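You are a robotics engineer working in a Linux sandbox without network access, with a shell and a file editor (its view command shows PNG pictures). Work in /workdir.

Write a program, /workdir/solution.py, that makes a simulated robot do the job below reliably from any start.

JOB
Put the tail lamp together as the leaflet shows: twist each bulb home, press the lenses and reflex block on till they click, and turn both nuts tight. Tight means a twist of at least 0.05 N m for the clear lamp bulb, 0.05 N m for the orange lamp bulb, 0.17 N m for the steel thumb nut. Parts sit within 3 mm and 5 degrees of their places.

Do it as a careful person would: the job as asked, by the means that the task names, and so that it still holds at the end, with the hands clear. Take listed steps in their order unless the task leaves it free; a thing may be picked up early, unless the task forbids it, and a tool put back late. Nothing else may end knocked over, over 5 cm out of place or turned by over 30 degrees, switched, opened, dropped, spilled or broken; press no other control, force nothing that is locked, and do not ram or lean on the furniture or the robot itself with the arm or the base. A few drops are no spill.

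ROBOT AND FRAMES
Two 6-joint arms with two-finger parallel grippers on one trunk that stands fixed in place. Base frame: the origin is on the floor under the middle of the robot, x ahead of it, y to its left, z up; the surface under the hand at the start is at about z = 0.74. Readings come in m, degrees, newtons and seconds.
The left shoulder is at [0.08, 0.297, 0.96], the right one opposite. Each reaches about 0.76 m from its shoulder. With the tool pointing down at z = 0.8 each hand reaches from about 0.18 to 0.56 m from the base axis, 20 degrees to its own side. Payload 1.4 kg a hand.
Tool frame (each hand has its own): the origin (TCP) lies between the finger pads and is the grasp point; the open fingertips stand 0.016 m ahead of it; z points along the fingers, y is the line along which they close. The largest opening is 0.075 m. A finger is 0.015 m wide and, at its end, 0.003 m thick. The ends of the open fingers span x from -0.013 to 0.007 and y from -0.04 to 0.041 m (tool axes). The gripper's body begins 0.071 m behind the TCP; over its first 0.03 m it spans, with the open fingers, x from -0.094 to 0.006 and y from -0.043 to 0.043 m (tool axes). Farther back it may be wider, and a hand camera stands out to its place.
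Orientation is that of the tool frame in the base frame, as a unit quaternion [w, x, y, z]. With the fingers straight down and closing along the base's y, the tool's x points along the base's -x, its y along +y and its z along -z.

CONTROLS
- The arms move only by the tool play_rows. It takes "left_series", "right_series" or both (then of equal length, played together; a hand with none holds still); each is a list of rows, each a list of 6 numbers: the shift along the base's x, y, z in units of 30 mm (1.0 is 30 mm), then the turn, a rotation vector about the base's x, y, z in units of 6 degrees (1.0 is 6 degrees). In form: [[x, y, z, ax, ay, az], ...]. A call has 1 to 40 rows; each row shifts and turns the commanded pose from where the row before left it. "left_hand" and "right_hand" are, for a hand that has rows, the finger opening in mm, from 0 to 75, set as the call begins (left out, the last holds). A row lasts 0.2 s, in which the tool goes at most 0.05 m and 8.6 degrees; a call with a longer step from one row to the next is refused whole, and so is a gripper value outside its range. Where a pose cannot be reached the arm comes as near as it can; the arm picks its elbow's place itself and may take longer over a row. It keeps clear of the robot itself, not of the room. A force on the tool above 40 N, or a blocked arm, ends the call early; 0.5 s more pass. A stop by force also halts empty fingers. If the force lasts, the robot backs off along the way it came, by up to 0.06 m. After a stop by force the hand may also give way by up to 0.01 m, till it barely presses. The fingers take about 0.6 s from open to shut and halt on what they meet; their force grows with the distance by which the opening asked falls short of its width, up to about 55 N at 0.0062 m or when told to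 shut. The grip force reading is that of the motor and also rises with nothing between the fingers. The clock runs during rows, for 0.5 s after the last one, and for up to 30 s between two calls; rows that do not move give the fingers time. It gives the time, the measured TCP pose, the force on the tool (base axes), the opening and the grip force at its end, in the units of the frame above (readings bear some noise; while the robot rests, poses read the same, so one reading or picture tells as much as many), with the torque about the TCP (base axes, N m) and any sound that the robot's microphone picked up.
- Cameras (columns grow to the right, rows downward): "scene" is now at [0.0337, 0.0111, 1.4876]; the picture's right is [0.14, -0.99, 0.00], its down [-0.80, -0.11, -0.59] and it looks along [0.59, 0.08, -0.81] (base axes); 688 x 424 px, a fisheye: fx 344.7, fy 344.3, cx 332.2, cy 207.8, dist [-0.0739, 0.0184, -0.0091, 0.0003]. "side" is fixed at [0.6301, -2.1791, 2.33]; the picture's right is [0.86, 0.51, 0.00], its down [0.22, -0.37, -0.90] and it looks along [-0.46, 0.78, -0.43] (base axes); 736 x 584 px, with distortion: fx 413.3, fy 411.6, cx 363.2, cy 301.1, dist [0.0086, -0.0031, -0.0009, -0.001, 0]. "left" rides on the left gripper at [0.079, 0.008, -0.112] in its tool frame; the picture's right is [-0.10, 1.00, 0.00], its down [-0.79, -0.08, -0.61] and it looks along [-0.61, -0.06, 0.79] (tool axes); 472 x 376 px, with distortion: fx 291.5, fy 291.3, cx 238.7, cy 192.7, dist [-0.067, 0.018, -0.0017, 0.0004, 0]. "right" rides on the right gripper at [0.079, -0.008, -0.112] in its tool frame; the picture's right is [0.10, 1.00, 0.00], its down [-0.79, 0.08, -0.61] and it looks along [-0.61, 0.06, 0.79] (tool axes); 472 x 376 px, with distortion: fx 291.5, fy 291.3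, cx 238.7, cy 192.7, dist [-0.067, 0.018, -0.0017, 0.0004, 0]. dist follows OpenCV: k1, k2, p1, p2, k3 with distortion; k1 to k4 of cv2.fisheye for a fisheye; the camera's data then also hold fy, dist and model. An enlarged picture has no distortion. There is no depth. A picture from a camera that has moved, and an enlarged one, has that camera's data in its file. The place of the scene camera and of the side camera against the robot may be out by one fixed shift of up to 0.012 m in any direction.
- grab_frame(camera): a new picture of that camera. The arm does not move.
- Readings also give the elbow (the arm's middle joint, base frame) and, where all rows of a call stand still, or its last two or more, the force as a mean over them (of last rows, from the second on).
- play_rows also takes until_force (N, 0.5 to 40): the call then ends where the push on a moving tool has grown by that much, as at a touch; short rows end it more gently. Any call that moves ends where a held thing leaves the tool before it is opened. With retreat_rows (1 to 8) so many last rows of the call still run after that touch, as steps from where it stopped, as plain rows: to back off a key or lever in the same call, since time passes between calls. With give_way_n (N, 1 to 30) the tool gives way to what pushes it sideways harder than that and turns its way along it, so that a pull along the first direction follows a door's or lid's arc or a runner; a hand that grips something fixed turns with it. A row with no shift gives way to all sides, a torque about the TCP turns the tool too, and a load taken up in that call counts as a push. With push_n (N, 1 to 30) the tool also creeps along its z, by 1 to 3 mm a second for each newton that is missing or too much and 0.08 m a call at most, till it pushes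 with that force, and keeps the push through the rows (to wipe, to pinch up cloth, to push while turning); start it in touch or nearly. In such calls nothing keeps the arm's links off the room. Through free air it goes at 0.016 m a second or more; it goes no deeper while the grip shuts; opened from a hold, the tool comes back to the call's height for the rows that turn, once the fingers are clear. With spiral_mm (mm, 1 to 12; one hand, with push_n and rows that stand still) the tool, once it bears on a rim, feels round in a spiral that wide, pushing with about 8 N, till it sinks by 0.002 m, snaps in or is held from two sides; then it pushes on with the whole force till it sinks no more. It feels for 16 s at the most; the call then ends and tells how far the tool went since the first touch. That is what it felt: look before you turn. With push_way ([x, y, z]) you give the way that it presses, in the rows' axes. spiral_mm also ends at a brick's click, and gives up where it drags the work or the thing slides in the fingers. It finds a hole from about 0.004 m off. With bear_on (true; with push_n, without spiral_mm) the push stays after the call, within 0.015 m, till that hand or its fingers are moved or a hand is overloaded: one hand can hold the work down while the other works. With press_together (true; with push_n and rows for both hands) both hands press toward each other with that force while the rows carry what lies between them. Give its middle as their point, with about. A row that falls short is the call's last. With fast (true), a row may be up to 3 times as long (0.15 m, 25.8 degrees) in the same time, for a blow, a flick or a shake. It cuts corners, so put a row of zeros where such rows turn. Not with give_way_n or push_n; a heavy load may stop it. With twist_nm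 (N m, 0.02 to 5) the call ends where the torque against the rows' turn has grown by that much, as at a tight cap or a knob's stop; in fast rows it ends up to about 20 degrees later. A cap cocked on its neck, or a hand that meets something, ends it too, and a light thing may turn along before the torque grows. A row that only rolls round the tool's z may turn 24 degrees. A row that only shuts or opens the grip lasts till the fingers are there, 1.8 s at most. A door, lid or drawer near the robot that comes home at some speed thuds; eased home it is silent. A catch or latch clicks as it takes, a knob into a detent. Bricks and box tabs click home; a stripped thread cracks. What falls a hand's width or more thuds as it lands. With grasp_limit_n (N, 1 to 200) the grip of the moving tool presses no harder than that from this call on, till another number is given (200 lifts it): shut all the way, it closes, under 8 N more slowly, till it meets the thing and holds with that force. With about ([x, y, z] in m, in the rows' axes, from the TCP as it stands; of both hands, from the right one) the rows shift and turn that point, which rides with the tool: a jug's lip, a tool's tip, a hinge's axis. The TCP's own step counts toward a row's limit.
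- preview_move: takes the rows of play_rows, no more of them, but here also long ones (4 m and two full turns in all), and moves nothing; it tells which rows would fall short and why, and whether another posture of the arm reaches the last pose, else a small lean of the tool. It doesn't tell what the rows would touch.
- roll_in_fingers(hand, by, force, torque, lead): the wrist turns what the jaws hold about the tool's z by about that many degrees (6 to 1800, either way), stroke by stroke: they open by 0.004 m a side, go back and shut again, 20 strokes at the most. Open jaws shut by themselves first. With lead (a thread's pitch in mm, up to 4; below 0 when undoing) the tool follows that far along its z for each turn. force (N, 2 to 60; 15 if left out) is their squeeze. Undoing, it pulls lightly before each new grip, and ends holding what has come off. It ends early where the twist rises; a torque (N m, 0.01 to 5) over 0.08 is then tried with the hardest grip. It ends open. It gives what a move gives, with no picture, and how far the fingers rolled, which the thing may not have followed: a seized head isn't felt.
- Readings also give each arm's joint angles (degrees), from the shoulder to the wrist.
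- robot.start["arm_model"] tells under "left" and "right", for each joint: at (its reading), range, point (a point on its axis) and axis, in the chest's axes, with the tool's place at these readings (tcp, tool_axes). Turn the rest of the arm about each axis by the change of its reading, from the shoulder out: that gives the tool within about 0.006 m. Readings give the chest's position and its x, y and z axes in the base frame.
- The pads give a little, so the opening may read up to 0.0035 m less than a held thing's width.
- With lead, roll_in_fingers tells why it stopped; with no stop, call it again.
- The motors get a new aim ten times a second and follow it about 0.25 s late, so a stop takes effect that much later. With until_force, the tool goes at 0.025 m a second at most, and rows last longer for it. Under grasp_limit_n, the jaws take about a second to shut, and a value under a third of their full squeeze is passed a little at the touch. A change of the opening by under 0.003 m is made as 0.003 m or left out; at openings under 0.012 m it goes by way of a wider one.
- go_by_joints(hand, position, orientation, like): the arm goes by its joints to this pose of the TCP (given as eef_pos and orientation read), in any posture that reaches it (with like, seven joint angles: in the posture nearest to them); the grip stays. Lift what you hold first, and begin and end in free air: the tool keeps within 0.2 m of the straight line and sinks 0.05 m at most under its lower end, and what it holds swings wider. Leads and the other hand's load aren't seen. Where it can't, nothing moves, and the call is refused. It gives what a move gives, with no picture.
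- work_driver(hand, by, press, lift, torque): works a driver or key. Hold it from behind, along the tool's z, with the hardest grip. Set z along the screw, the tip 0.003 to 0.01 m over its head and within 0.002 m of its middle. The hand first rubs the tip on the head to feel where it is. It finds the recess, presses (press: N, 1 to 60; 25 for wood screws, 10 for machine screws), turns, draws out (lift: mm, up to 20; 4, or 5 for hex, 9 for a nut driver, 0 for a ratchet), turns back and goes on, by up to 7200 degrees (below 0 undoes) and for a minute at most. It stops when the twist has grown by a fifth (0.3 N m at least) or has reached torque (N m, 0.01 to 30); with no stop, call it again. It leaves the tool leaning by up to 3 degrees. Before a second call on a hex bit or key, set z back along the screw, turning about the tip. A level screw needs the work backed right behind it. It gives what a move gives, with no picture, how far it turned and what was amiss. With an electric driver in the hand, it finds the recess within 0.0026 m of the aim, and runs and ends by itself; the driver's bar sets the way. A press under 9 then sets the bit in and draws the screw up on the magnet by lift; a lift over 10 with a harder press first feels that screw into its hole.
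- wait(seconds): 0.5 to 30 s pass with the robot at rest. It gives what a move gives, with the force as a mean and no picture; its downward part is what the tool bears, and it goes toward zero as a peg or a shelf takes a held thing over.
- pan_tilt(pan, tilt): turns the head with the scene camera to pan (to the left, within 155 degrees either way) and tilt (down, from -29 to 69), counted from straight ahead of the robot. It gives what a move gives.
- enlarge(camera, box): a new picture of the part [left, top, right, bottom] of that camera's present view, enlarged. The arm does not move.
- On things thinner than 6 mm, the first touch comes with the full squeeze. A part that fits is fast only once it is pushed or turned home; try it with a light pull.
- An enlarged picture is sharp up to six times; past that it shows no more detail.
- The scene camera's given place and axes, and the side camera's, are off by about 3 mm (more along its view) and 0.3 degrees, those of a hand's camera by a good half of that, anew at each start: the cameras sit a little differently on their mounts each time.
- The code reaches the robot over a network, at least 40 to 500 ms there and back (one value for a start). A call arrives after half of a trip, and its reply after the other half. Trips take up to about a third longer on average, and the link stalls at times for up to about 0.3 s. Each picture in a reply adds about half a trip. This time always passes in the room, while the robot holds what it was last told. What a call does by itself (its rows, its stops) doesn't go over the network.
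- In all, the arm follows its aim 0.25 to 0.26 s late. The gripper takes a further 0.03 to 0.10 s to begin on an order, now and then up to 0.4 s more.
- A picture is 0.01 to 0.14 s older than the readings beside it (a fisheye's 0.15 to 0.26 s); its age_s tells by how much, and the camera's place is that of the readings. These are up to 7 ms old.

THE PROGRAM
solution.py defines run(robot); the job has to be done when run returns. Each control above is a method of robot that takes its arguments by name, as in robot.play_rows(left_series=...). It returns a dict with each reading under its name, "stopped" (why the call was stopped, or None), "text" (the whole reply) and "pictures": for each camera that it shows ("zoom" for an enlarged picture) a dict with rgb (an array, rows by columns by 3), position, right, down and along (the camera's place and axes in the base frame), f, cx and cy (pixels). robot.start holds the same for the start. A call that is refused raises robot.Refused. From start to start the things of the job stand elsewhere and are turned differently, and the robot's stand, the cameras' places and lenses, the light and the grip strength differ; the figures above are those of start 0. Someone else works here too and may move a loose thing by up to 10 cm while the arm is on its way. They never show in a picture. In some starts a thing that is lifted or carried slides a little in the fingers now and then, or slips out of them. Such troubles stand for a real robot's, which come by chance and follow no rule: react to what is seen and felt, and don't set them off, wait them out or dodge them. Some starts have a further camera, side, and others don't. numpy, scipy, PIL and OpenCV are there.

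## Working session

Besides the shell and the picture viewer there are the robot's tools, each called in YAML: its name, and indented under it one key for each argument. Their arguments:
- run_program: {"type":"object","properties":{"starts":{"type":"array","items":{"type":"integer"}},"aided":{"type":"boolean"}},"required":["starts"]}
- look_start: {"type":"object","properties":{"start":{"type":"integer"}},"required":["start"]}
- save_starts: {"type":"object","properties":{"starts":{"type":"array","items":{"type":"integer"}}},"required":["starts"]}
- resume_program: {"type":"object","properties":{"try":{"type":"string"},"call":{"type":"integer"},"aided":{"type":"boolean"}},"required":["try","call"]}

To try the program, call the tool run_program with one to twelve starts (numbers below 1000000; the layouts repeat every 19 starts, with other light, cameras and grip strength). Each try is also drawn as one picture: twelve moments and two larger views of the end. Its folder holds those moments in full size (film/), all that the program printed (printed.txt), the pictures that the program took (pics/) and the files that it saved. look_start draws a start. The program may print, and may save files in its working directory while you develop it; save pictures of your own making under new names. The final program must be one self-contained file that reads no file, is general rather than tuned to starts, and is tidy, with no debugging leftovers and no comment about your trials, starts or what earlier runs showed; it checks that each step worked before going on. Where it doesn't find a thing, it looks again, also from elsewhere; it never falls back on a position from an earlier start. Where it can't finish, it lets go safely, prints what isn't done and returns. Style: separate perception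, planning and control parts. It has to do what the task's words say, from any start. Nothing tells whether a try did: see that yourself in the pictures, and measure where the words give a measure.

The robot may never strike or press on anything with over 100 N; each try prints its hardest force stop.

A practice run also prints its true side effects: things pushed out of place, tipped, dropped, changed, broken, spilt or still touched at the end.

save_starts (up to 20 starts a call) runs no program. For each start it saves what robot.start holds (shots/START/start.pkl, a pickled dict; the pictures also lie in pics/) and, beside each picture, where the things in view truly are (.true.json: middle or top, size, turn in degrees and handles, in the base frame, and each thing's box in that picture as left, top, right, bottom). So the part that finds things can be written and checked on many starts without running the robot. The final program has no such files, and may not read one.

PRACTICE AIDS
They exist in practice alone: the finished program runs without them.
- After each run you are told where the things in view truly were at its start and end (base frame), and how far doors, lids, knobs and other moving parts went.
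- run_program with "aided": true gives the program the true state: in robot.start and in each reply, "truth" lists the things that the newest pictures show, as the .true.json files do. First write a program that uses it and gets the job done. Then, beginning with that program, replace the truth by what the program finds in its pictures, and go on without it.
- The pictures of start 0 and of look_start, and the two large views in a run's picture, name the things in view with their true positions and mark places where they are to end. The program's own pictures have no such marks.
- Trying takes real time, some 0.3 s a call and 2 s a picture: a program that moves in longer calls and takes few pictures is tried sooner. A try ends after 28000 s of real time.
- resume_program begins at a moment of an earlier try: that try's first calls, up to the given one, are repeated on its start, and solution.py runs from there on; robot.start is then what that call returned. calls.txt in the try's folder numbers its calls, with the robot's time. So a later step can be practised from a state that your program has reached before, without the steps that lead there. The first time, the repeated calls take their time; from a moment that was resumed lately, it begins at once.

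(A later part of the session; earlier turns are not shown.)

View /workdir/view/m0.png

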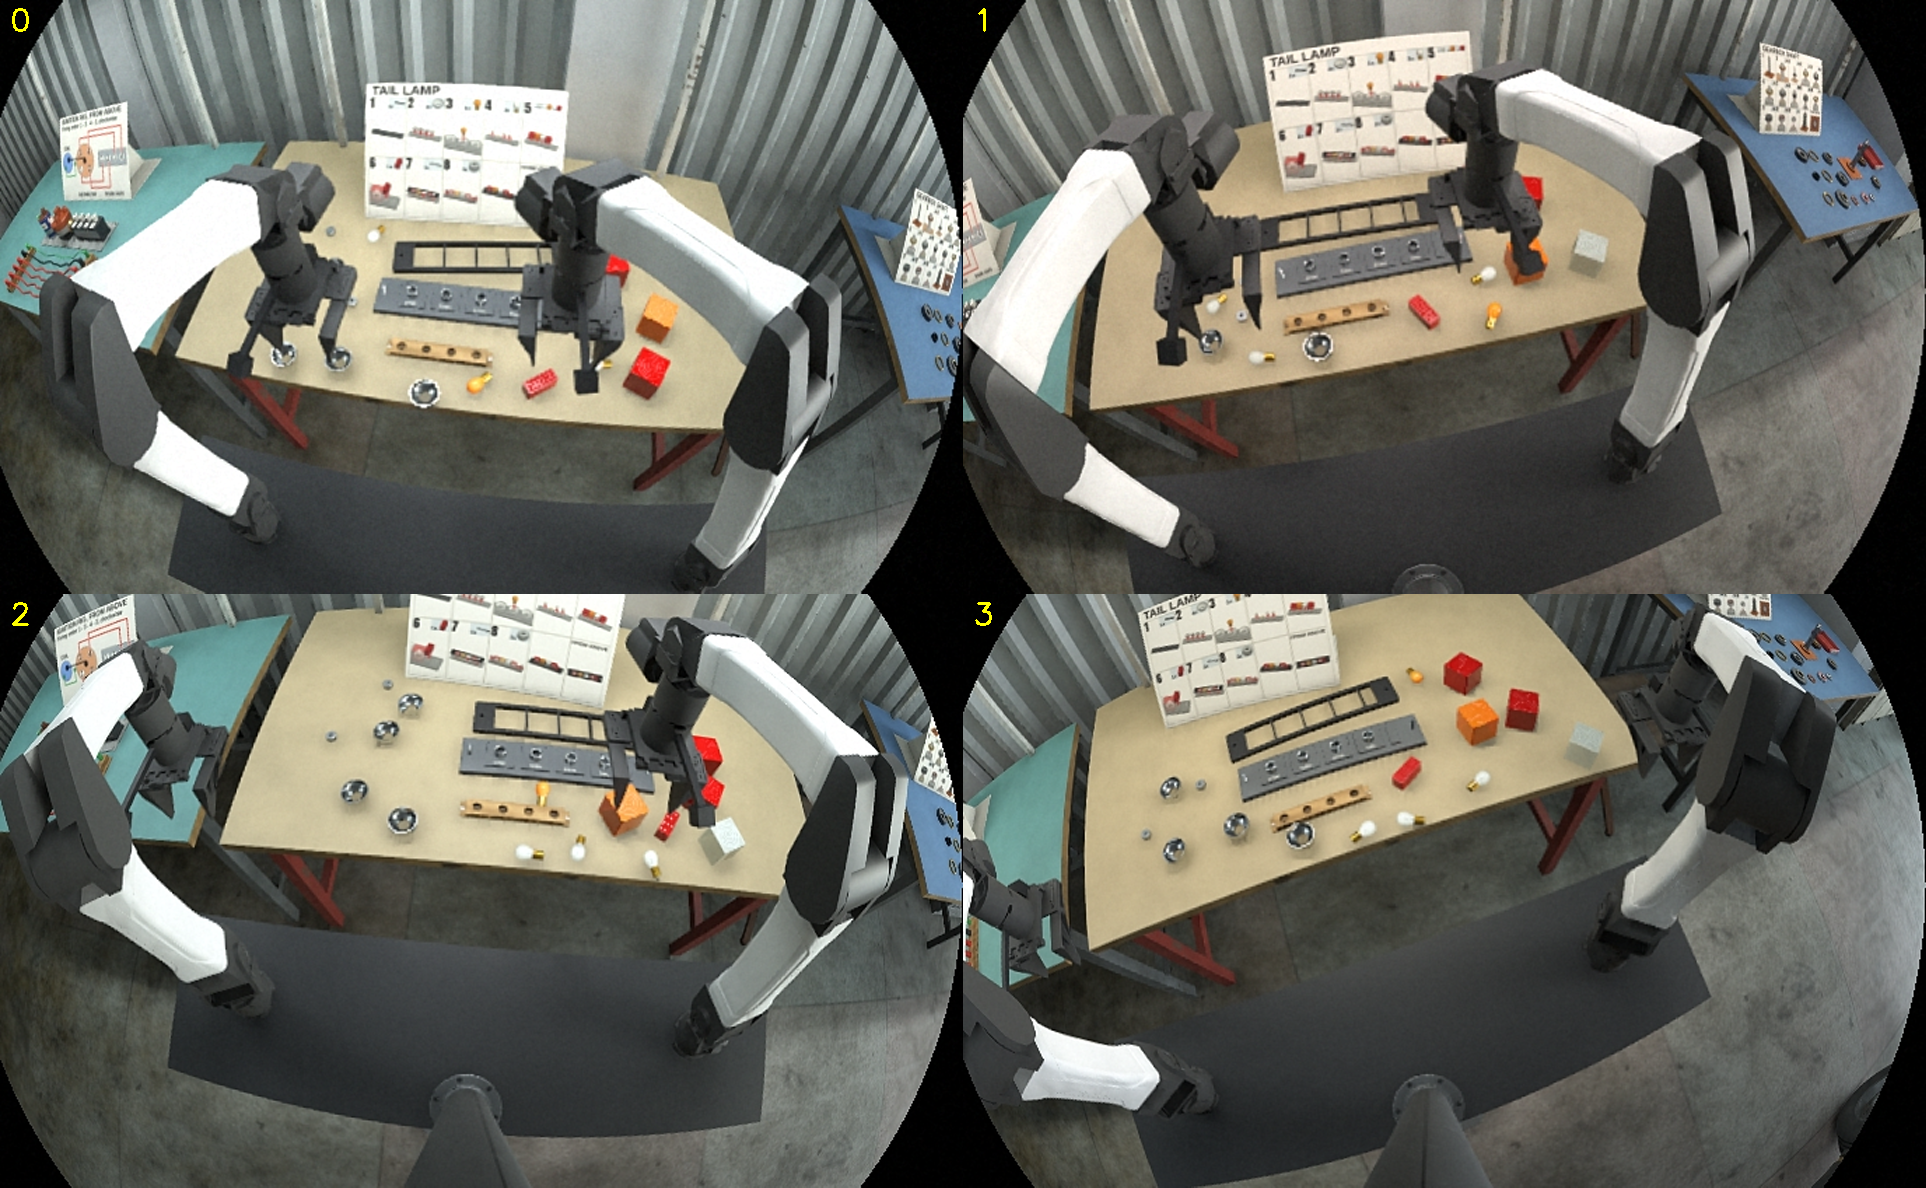

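View /workdir/view/m8.png

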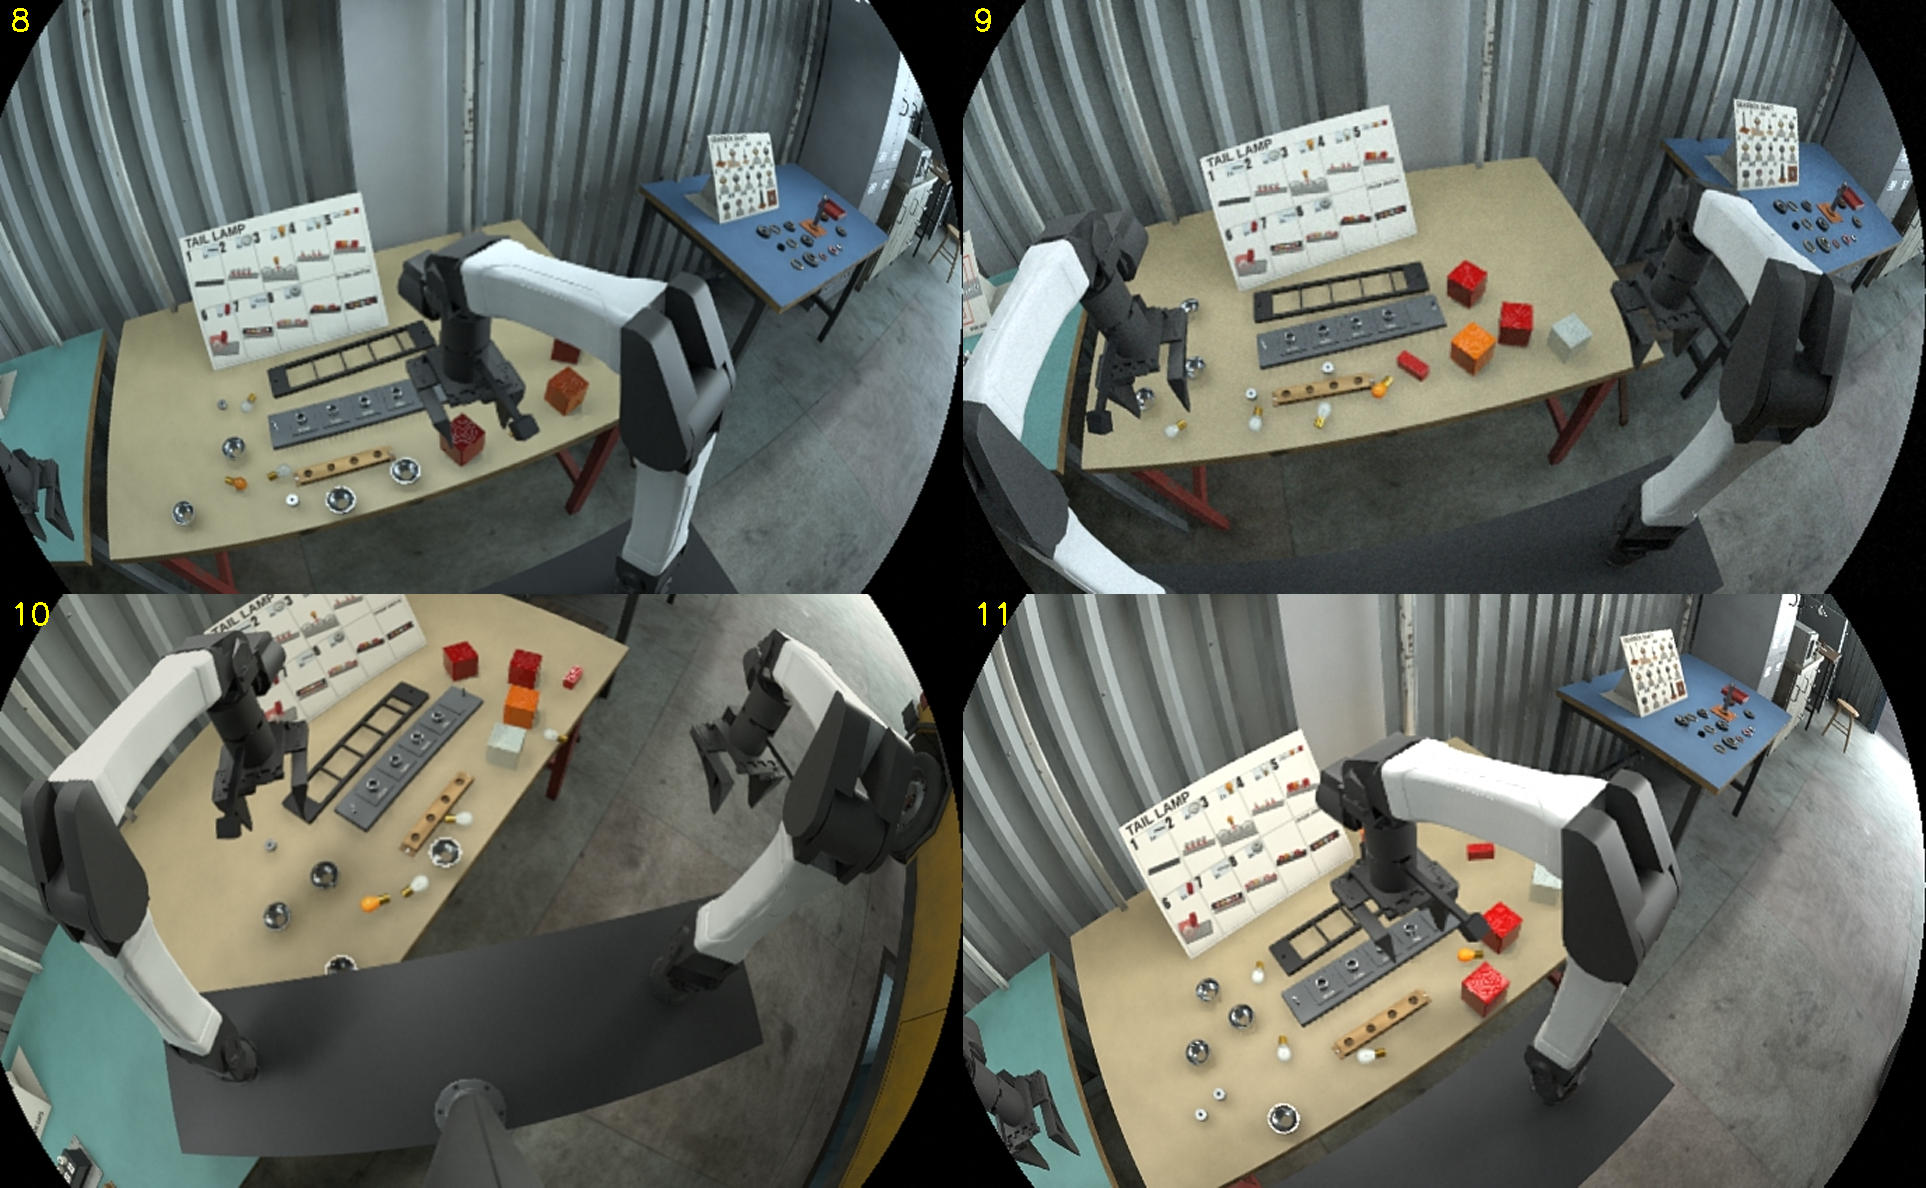

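```bash
cd /workdir && cat > solution.py <<'E'
import numpy as np, cv2, pickle
def run(robot):
    r=robot.pan_tilt(pan=-3,tilt=45)
    print(r['text'])
    r=robot.grab_frame(camera='scene')
    print(r.keys())
    p=r['pictures']['scene']
    def proj(P):
        d=np.array(P)-p['position']; x,y,z=d@p['right'],d@p['down'],d@p['along']
        rr=np.hypot(x,y); th=np.arctan2(rr,z); k=p['dist']
        t=th*(1+k[0]*th**2+k[1]*th**4+k[2]*th**6+k[3]*th**8)
        return p['cx']+p['f']*t*x/rr,p['cy']+p['fy']*t*y/rr
    def zoom(P,w,h):
        u,v=proj(P)
        r=robot.enlarge(camera='scene',box=[int(u-w/2),int(v-h/2),int(u+w/2),int(v+h/2)])
        z=r['pictures']['zoom']
        print({a:(b if a!='rgb' else b.shape) for a,b in z.items()}, list(r['pictures']),r['clock'] if 'clock' in r else None)
        return r
    r=zoom([0.83,-0.03,0.84],180,120)
    print(r['text'])
    for y in (0.1,0.0,-0.1,-0.16):
        zoom([0.83,y,0.85],70,110)
    zoom([0.589,-0.036,0.75],180,110)
    zoom([0.589,0.06,0.75],100,60)
    zoom([0.589,-0.13,0.75],100,60)
    zoom([0.47,-0.03,0.75],110,70)
    zoom([0.705,-0.023,0.75],170,60)
E
```

```text
(no output)
```

run_program:
  starts: [3]
  aided: true

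```text
start 3: the program ran to its end; ended at 5 s after 12 calls; force stops 0; side effects: none; picture: runs/002_start3/film.png
truly, at the start (base frame, m): lamp back plate middle [0.589, -0.036, 0.758], turned -91.0 degrees; lamp reflector middle [0.498, 0.299, 0.751], turned 47.0 degrees; lamp reflector middle [0.497, 0.165, 0.751], turned -77.0 degrees; lamp reflector middle [0.648, 0.296, 0.751], turned -92.0 degrees; lamp reflector middle [0.43, 0.055, 0.751], turned -60.0 degrees; lamp rim middle [0.705, -0.023, 0.746], turned -88.0 degrees; clear lamp bulb middle [0.428, -0.274, 0.751], turned 161.0 degrees; orange lamp bulb middle [0.732, -0.259, 0.751], turned 72.0 degrees; clear lamp bulb middle [0.395, -0.132, 0.751], turned -164.0 degrees; clear lamp bulb middle [0.401, -0.05, 0.751], turned 157.0 degrees; red lens middle [0.549, -0.42, 0.769], turned -120.0 degrees; orange lens middle [0.546, -0.321, 0.769], turned -172.0 degrees; clear lens middle [0.431, -0.498, 0.769], turned 44.0 degrees; red lens middle [0.685, -0.35, 0.769], turned -59.0 degrees; red reflex block middle [0.487, -0.158, 0.753], turned -147.0 degrees; steel thumb nut middle [0.568, 0.366, 0.748], turned 123.0 degrees
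truly, at the end (base frame, m): lamp back plate middle [0.589, -0.036, 0.758], turned -91.0 degrees; lamp reflector middle [0.498, 0.299, 0.751], turned 47.0 degrees; lamp reflector middle [0.497, 0.165, 0.751], turned -77.0 degrees; lamp reflector middle [0.648, 0.296, 0.751], turned -92.0 degrees; lamp reflector middle [0.43, 0.055, 0.751], turned -60.0 degrees; lamp rim middle [0.705, -0.023, 0.746], turned -88.0 degrees; clear lamp bulb middle [0.428, -0.274, 0.751], turned 161.0 degrees; orange lamp bulb middle [0.732, -0.259, 0.751], turned 72.0 degrees; clear lamp bulb middle [0.395, -0.132, 0.751], turned -164.0 degrees; clear lamp bulb middle [0.401, -0.05, 0.751], turned 157.0 degrees; red lens middle [0.549, -0.42, 0.769], turned -120.0 degrees; orange lens middle [0.546, -0.321, 0.769], turned -172.0 degrees; clear lens middle [0.431, -0.498, 0.769], turned 44.0 degrees; red lens middle [0.685, -0.35, 0.769], turned -59.0 degrees; red reflex block middle [0.487, -0.158, 0.753], turned -147.0 degrees; steel thumb nut middle [0.568, 0.366, 0.748], turned 123.0 degrees
 it has an f, cx and cy of its own
{'position': array([ 0.0437, -0.0046,  1.5004]), 'right': array([-0.0515, -0.9987,  0.    ]), 'down': array([-0.7068,  0.0364, -0.7065]), 'along': array([ 0.7056, -0.0364, -0.7077]), 'f': 2056.0, 'cx': 650.7, 'cy': 545.5, 'age_s': 0.217, 'rgb': (688, 688, 3)} ['zoom'] None
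{'position': array([ 0.0437, -0.0046,  1.5004]), 'right': array([-0.0515, -0.9987,  0.    ]), 'down': array([-0.7068,  0.0364, -0.7065]), 'along': array([ 0.7056, -0.0364, -0.7077]), 'f': 2086.6, 'cx': 445.9, 'cy': 551.8, 'age_s': 0.206, 'rgb': (688, 688, 3)} ['zoom'] None
{'position': array([ 0.0437, -0.0046,  1.5004]), 'right': array([-0.0515, -0.9987,  0.    ]), 'down': array([-0.7068,  0.0364, -0.7065]), 'along': array([ 0.7056, -0.0364, -0.7077]), 'f': 2086.6, 'cx': 231.6, 'cy': 558.3, 'age_s': 0.195, 'rgb': (688, 688, 3)} ['zoom'] None
{'position': array([ 0.0437, -0.0046,  1.5004]), 'right': array([-0.0515, -0.9987,  0.    ]), 'down': array([-0.7068,  0.0364, -0.7065]), 'along': array([ 0.7056, -0.0364, -0.7077]), 'f': 2064.3, 'cx': 106.9, 'cy': 564.3, 'age_s': 0.228, 'rgb': (688, 688, 3)} ['zoom'] None
{'position': array([ 0.0437, -0.0046,  1.5004]), 'right': array([-0.0515, -0.9987,  0.    ]), 'down': array([-0.7068,  0.0364, -0.7065]), 'along': array([ 0.7056, -0.0364, -0.7077]), 'f': 1226.1, 'cx': 340.6, 'cy': 140.1, 'age_s': 0.227, 'rgb': (688, 688, 3)} ['zoom'] None
{'position': array([ 0.0437, -0.0046,  1.5004]), 'right': array([-0.0515, -0.9987,  0.    ]), 'down': array([-0.7068,  0.0364, -0.7065]), 'along': array([ 0.7056, -0.0364, -0.7077]), 'f': 2261.3, 'cx': 587.8, 'cy': -26.9, 'age_s': 0.216, 'rgb': (688, 688, 3)} ['zoom'] None
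{'position': array([ 0.0437, -0.0046,  1.5004]), 'right': array([-0.0515, -0.9987,  0.    ]), 'down': array([-0.7068,  0.0364, -0.7065]), 'along': array([ 0.7056, -0.0364, -0.7077]), 'f': 2268.0, 'cx': 95.1, 'cy': -7.2, 'age_s': 0.205, 'rgb': (688, 688, 3)} ['zoom'] None
{'position': array([ 0.0437, -0.0046,  1.5004]), 'right': array([-0.0515, -0.9987,  0.    ]), 'down': array([-0.7068,  0.0364, -0.7065]), 'along': array([ 0.7056, -0.0364, -0.7077]), 'f': 2013.0, 'cx': 338.9, 'cy': -217.4, 'age_s': 0.204, 'rgb': (688, 688, 3)} ['zoom'] None
{'position': array([ 0.0437, -0.0046,  1.5004]), 'right': array([-0.0515, -0.9987,  0.    ]), 'down': array([-0.7068,  0.0364, -0.7065]), 'along': array([ 0.7056, -0.0364, -0.7077]), 'f': 1347.3, 'cx': 370.0, 'cy': 257.5, 'age_s': 0.226, 'rgb': (688, 688, 3)} ['zoom'] None
```

```bash
cd /workdir && ls -R runs/002_start3 | head -80; head -c 3000 runs/002_start3/printed.txt; cat runs/002_start3/calls.txt
```

```text
runs/002_start3:
calls.txt
film
film.png
pics
printed.txt
solution.py

runs/002_start3/film:
00_0s.png
01_0s.png
02_0s.png
03_2s.png
04_2s.png
05_2s.png
06_2s.png
07_2s.png
08_2s.png
09_5s.png
10_5s.png
11_5s.png

runs/002_start3/pics:
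000_left.json
000_left.png
000_right.json
000_right.png
000_scene.json
000_scene.png
002_scene.json
002_scene.png
003_zoom.json
003_zoom.png
004_zoom.json
004_zoom.png
005_zoom.json
005_zoom.png
006_zoom.json
006_zoom.png
007_zoom.json
007_zoom.png
008_zoom.json
008_zoom.png
009_zoom.json
009_zoom.png
010_zoom.json
010_zoom.png
011_zoom.json
011_zoom.png
012_zoom.json
012_zoom.png
clock: 1.4
left_eef_pos: [0.2712, 0.45, 0.9557]
left_orientation: [-0.004, -0.002, 1.0, 0.008]
left_ft_force: [-0.2, -0.2, 0.0]
left_wrist_torque: [-0.01, 0.0, -0.02]
left_opening: 0.075
left_gripper_force: 0.1
left_joint angles: [-29.9, 5.5, 0.0, 104.4, 70.1, 91.0, -29.7]
left_elbow: [0.099, 0.3231, 1.223]
right_eef_pos: [0.252, -0.4763, 0.9574]
right_orientation: [0.002, 0.003, 1.0, -0.006]
right_ft_force: [0.0, -1.1, -0.4]
right_wrist_torque: [-0.01, 0.01, -0.01]
right_opening: 0.075
right_gripper_force: 0.0
right_joint angles: [-36.6, 4.6, 0.0, 104.9, 69.8, 90.3, -36.4]
right_elbow: [0.0931, -0.325, 1.2231]
chest position: [0.0003, 0.0001, 0.9599]
chest axes: [[1.0, 0.0, 0.0], [0.0, 1.0, 0.0], [0.0, 0.0, 1.0]]
head pan, tilt: [-3.0, 45.1]
dict_keys(['stopped', 'text', 'taken', 'truth', 'pictures'])
{'position': array([ 0.0437, -0.0046,  1.5004]), 'right': array([-0.0515, -0.9987,  0.    ]), 'down': array([-0.7068,  0.0364, -0.7065]), 'along': array([ 0.7056, -0.0364, -0.7077]), 'f': 1241.9, 'cx': 364.9, 'cy': 463.4, 'age_s': 0.218, 'rgb': (688, 688, 3)} ['zoom'] None
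3.60 times; it has an f, cx and cy of its own
{'position': array([ 0.0437, -0.0046,  1.5004]), 'right': array([-0.0515, -0.9987,  0.    ]), 'down': array([-0.7068,  0.0364, -0.7065]), 'along': array([ 0.7056, -0.0364, -0.7077]), 'f': 2056.0, 'cx': 650.7, 'cy': 545.5, 'age_s': 0.217, 'rgb': (688, 688, 3)} ['zoom'] None
{'position': array([ 0.0437, -0.0046,  1.5004]), 'right': array([-0.0515, -0.9987,  0.    ]), 'down': array([-0.7068,  0.0364, -0.7065]), 'along': array([ 0.7056, -0.0364, -0.7077]), 'f': 2086.6, 'cx': 445.9, 'cy': 551.8, 'age_s': 0.206, 'rgb': (688, 688, 3)} ['zoom'] None
{'position': array([ 0.0437, -0.0046,  1.5004]), 'right': array([-0.0515, -0.9987,  0.    ]), 'down': array([-0.7068,  0.0364, -0.7065]), 'along': array([ 0.7056, -0.0364, -0.7077]), 'f': 2086.6, 'cx': 231.6, 'cy': 558.3, 'age_s': 0.195, 'rgb': (688, 688, 3)} ['zoom'] None
{'position': array([ 0.0437, -0.0046,  1.5004]), 'right': array([-0.0515, -0.9987,  0.    ]), 'down': array([-0.7068,  0.0364, -0.7065]), 'along': array([ 0.7056, -0.0364, -0.7077]), 'f': 2064.3, 'cx': 106.9, 'cy': 564.3, 'age_s': 0.228, 'rgb': (688, 688, 3)} ['zoom'] None
{'position': array([ 0.0437, -0.0046,  1.5004]), 'right': array([-0.0515, -0.9987,  0.    ]), 'down': array([-0.7068,  0.0364, -0.7065]), 'along': array([ 0.7056, -0.0364, -0.7077]), 'f': 1226.1, 'cx': 340.6, 'cy': 140.1, 'age_s': 0.227, 'rgb': (688, 688, 3)} ['zoom'] None
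{'position': array([ 0.0437, -0.0046,  1.5004]), 'right': array([-0.0515, -0.9987,  0.    ]), 'down': array([-0.7068,  0.0364, -0.7065]), 'along': array([ 0.7056, -0.0364, -0.7077]), 'f': 2261.3, 'cx': 587.8, 'cy': -26.9, 'age_s': 0.216, 'rgb': (688, 688, 3)} ['zoom'] None
{'position': array([ 0.0437, -0.0046,  1.5004]), 'right': array([-0.0515, -0.9987,  0.    ]), 'down': array([-0.7068,  0.0364, -0.7065]), 'along': array([ 0.7056, -0.0364, -0.7077]), 'f': 2268.0, 'cx': 95.1, 'cy': -7.2, 'a1 1.4 s pan_tilt
2 1.6 s grab_frame
3 1.9 s enlarge
4 2.2 s enlarge
5 2.5 s enlarge
6 2.8 s enlarge
7 3.0 s enlarge
8 3.4 s enlarge
9 3.6 s enlarge
10 3.9 s enlarge
11 4.2 s enlarge
12 4.5 s enlarge
```

```bash
cd /workdir && cat > dev/mont.py <<'E'
import sys, cv2, numpy as np
# usage: mont.py out cols scale files...
out=sys.argv[1]; cols=int(sys.argv[2]); sc=float(sys.argv[3]); fs=sys.argv[4:]
ims=[]
for f in fs:
    im=cv2.imread(f)
    im=cv2.resize(im,None,fx=sc,fy=sc,interpolation=cv2.INTER_AREA if sc<1 else cv2.INTER_CUBIC)
    cv2.putText(im,f.split('/')[-1][:-4],(4,14),0,0.45,(0,255,255),1)
    ims.append(im)
H=max(i.shape[0] for i in ims); W=max(i.shape[1] for i in ims)
rows=(len(ims)+cols-1)//cols
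M=np.zeros((rows*H,cols*W,3),np.uint8)
for k,i in enumerate(ims):
    M[k//cols*H:k//cols*H+i.shape[0],k%cols*W:k%cols*W+i.shape[1]]=i
cv2.imwrite(out,M)
E
P=runs/002_start3/pics; python3 dev/mont.py view/a.png 2 1.3 $P/004_zoom.png $P/007_zoom.png;  python3 dev/mont.py view/b.png 2 1 $P/009_zoom.png $P/010_zoom.png $P/011_zoom.png $P/012_zoom.png
```

```text
(no output)
```

View /workdir/view/a.png

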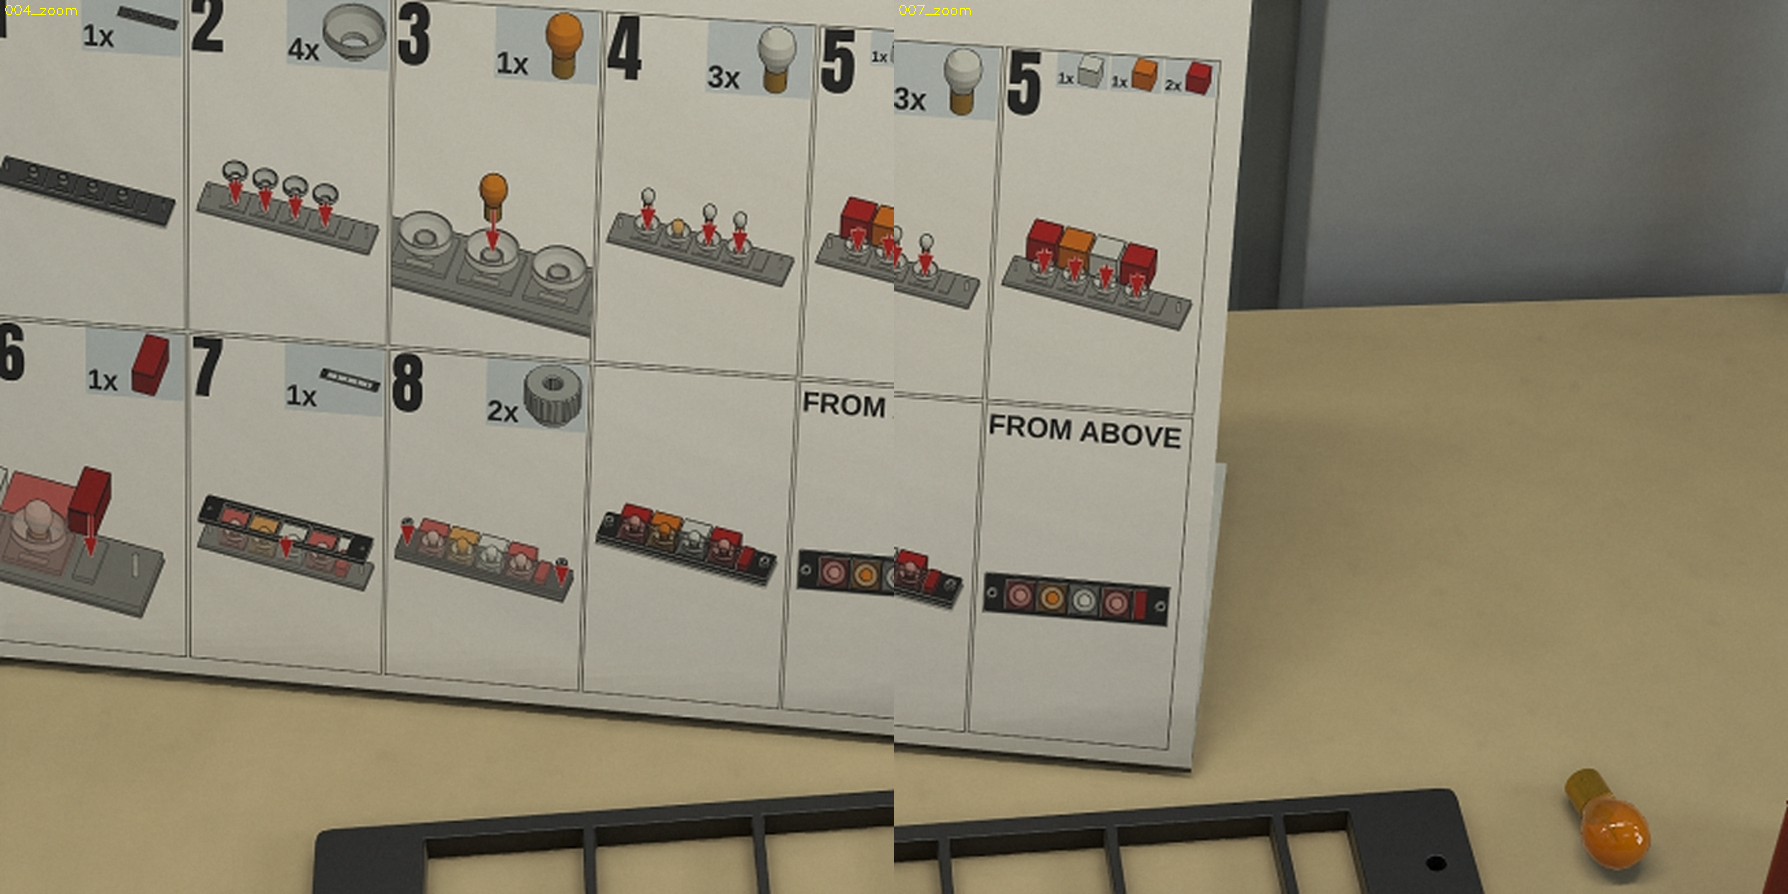

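View /workdir/view/b.png

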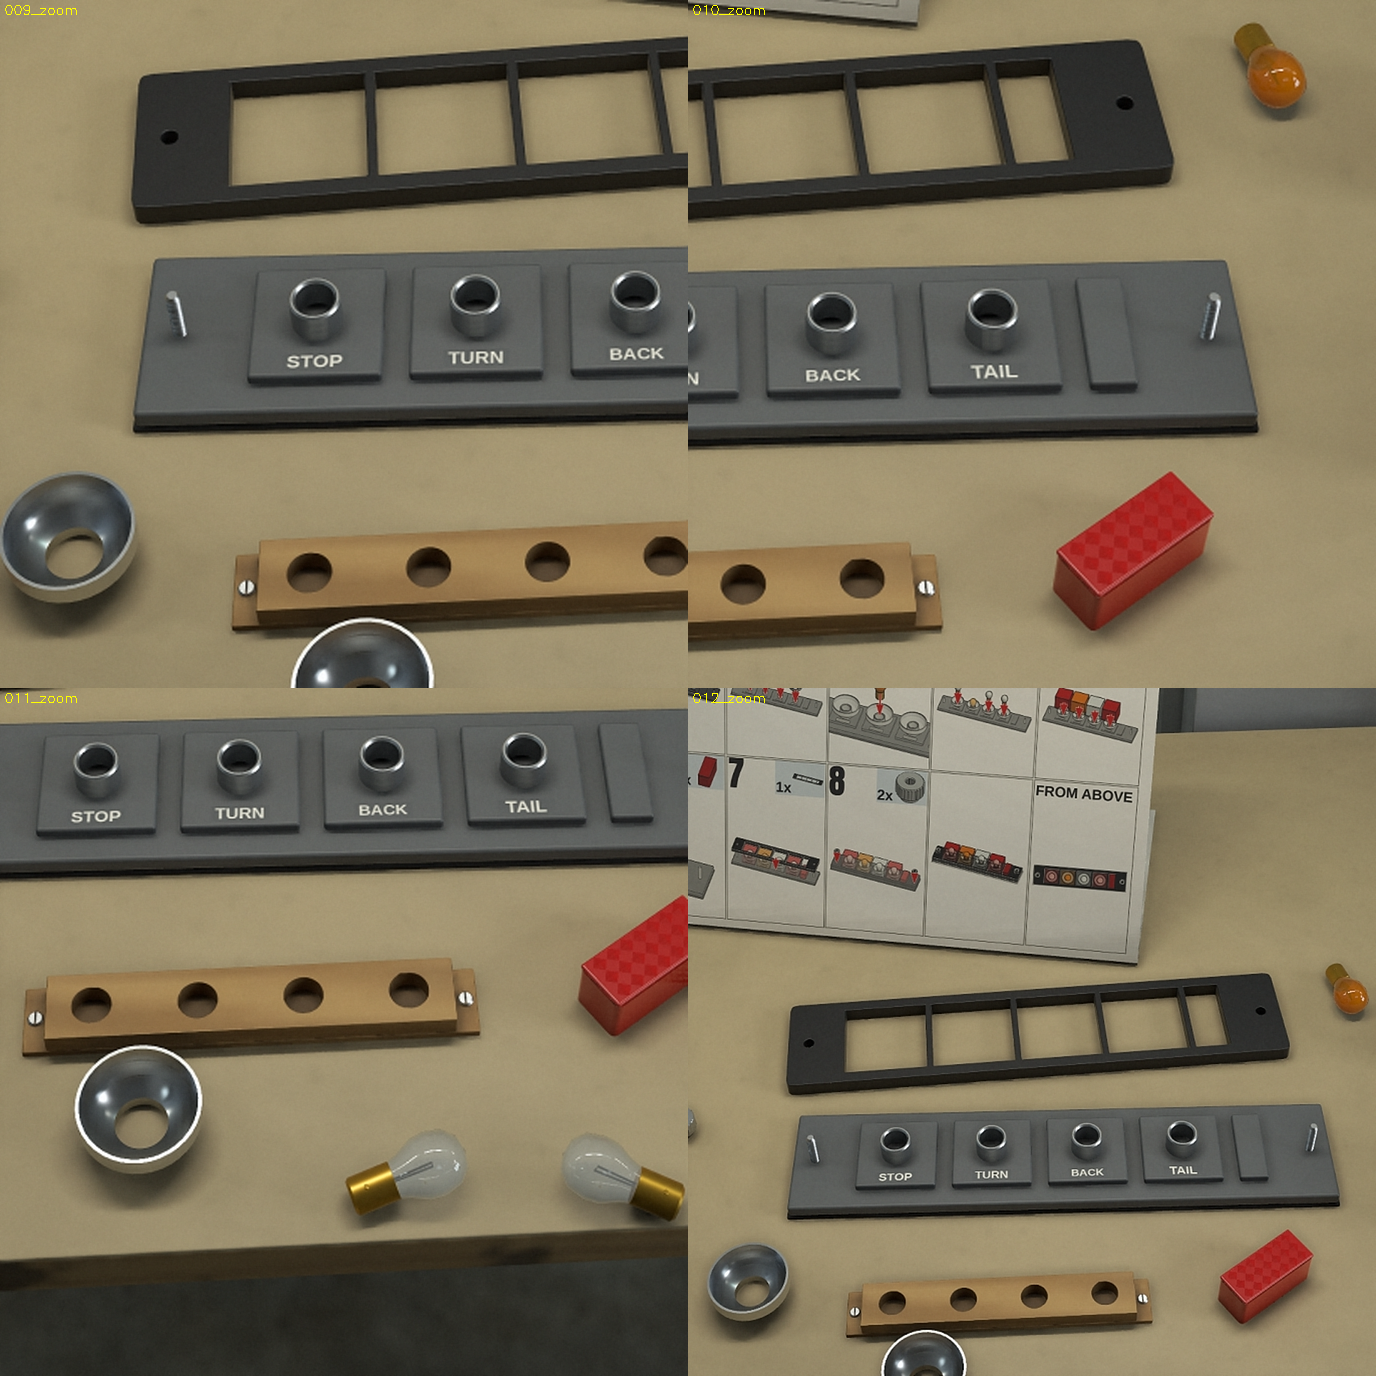

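```bash
cd /workdir && cat > dev/layouts.py <<'E'
import json, numpy as np, cv2, glob
S=380
def px(p): return (int(330-p[1]*S), int(330-p[0]*S))
ims=[]
for s in range(19):
    im=np.full((340,660,3),235,np.uint8)
    t=json.load(open(f'shots/{s}/pics/000_scene.true.json'))['things']
    for y in (.3,-.3):
        for r in (.02,.486,.55,.72): cv2.circle(im,px((.06,y)),int(r*S),(180,180,180),1)
    pl=t[0]
    a=np.radians(pl['yaw']); R=np.array([[np.cos(a),-np.sin(a)],[np.sin(a),np.cos(a)]])
    loc=np.array([R.T@(np.array(x['centre'][:2])-pl['centre'][:2]) for x in t])
    far=max((min(np.hypot(x['centre'][0]-.06,x['centre'][1]-y) for y in (.3,-.3)),x['name']) for x in t if 'rim' not in x['name'])
    near=min((min(np.hypot(x['centre'][0]-.06,x['centre'][1]-y) for y in (.3,-.3)),x['name']) for x in t)
    print(s,len(t),loc.min(0).round(3),loc.max(0).round(3),round(far[0],3),far[1],round(near[0],3),near[1],[ (x['name'],x['tilt']) for x in t if 'bulb' not in x['name'] and x['tilt']>2 or 'bulb' in x['name'] and abs(x['tilt']-80)>3])
    for x in t:
        n=x['name']; c=np.array(x['centre'][:2]); a=np.radians(x['yaw']); R=np.array([[np.cos(a),-np.sin(a)],[np.sin(a),np.cos(a)]])
        col=(0,0,220) if 'red' in n else (0,140,255) if 'orange' in n else (200,150,0) if 'clear' in n else (0,0,0)
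        if 'bulb' in n or 'nut' in n or 'reflector' in n: cv2.circle(im,px(c),int(x['size'][0]/2*S),col,1 if 'reflector' in n else -1)
        else:
            P=[px(c+R@(np.array(x['size'][:2])/2*k)) for k in ((1,1),(1,-1),(-1,-1),(-1,1))]
            cv2.polylines(im,[np.array(P)],True,col,1)
    cv2.putText(im,str(s),(5,25),0,.8,(0,0,0),2); cv2.rectangle(im,(0,0),(659,339),(0,0,0),1)
    ims.append(im)
while len(ims)<21: ims.append(ims[0]*0)
M=np.vstack([np.hstack(ims[i:i+3]) for i in range(0,21,3)])
cv2.imwrite('view/a.png',cv2.resize(M,None,fx=.75,fy=.75,interpolation=cv2.INTER_AREA))
E
python3 dev/layouts.py
```

```text
0 16 [-0.36  -0.197] [0.353 0.15 ] 0.63 clear lamp bulb 0.323 lamp reflector []
1 16 [-0.313 -0.161] [0.395 0.14 ] 0.614 lamp reflector 0.325 orange lamp bulb []
2 16 [-0.44  -0.191] [0.303 0.117] 0.61 lamp reflector 0.298 clear lamp bulb []
3 16 [-0.402 -0.192] [0.465 0.147] 0.673 orange lamp bulb 0.369 clear lamp bulb []
4 16 [-0.428 -0.168] [0.376 0.151] 0.61 red lens 0.328 clear lamp bulb []
5 16 [-0.389 -0.178] [0.461 0.134] 0.625 lamp reflector 0.32 lamp reflector []
6 16 [-0.439 -0.202] [0.4   0.142] 0.617 orange lens 0.311 clear lamp bulb []
7 16 [-0.343 -0.176] [0.485 0.185] 0.631 steel thumb nut 0.311 clear lamp bulb []
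8 16 [-0.385 -0.185] [0.448 0.135] 0.634 steel thumb nut 0.385 clear lamp bulb []
9 16 [-0.437 -0.165] [0.385 0.144] 0.664 lamp reflector 0.388 clear lamp bulb []
10 16 [-0.397 -0.203] [0.36  0.099] 0.746 red lens 0.194 lamp reflector []
11 16 [-0.426 -0.181] [0.357 0.122] 0.561 lamp reflector 0.214 red lens []
12 16 [-0.4   -0.196] [0.427 0.145] 0.641 lamp reflector 0.317 clear lamp bulb []
13 16 [-0.474 -0.173] [0.393 0.188] 0.676 clear lamp bulb 0.27 orange lamp bulb []
14 16 [-0.426 -0.147] [0.482 0.15 ] 0.629 red reflex block 0.347 clear lens []
15 16 [-0.409 -0.183] [0.417 0.148] 0.578 steel thumb nut 0.22 orange lens []
16 16 [-0.393 -0.2  ] [0.425 0.167] 0.683 clear lens 0.359 clear lamp bulb [('clear lamp bulb', 0)]
17 16 [-0.396 -0.175] [0.429 0.162] 0.635 red lens 0.338 steel thumb nut []
18 16 [-0.468 -0.141] [0.444 0.24 ] 0.625 lamp reflector 0.276 lamp reflector []
```

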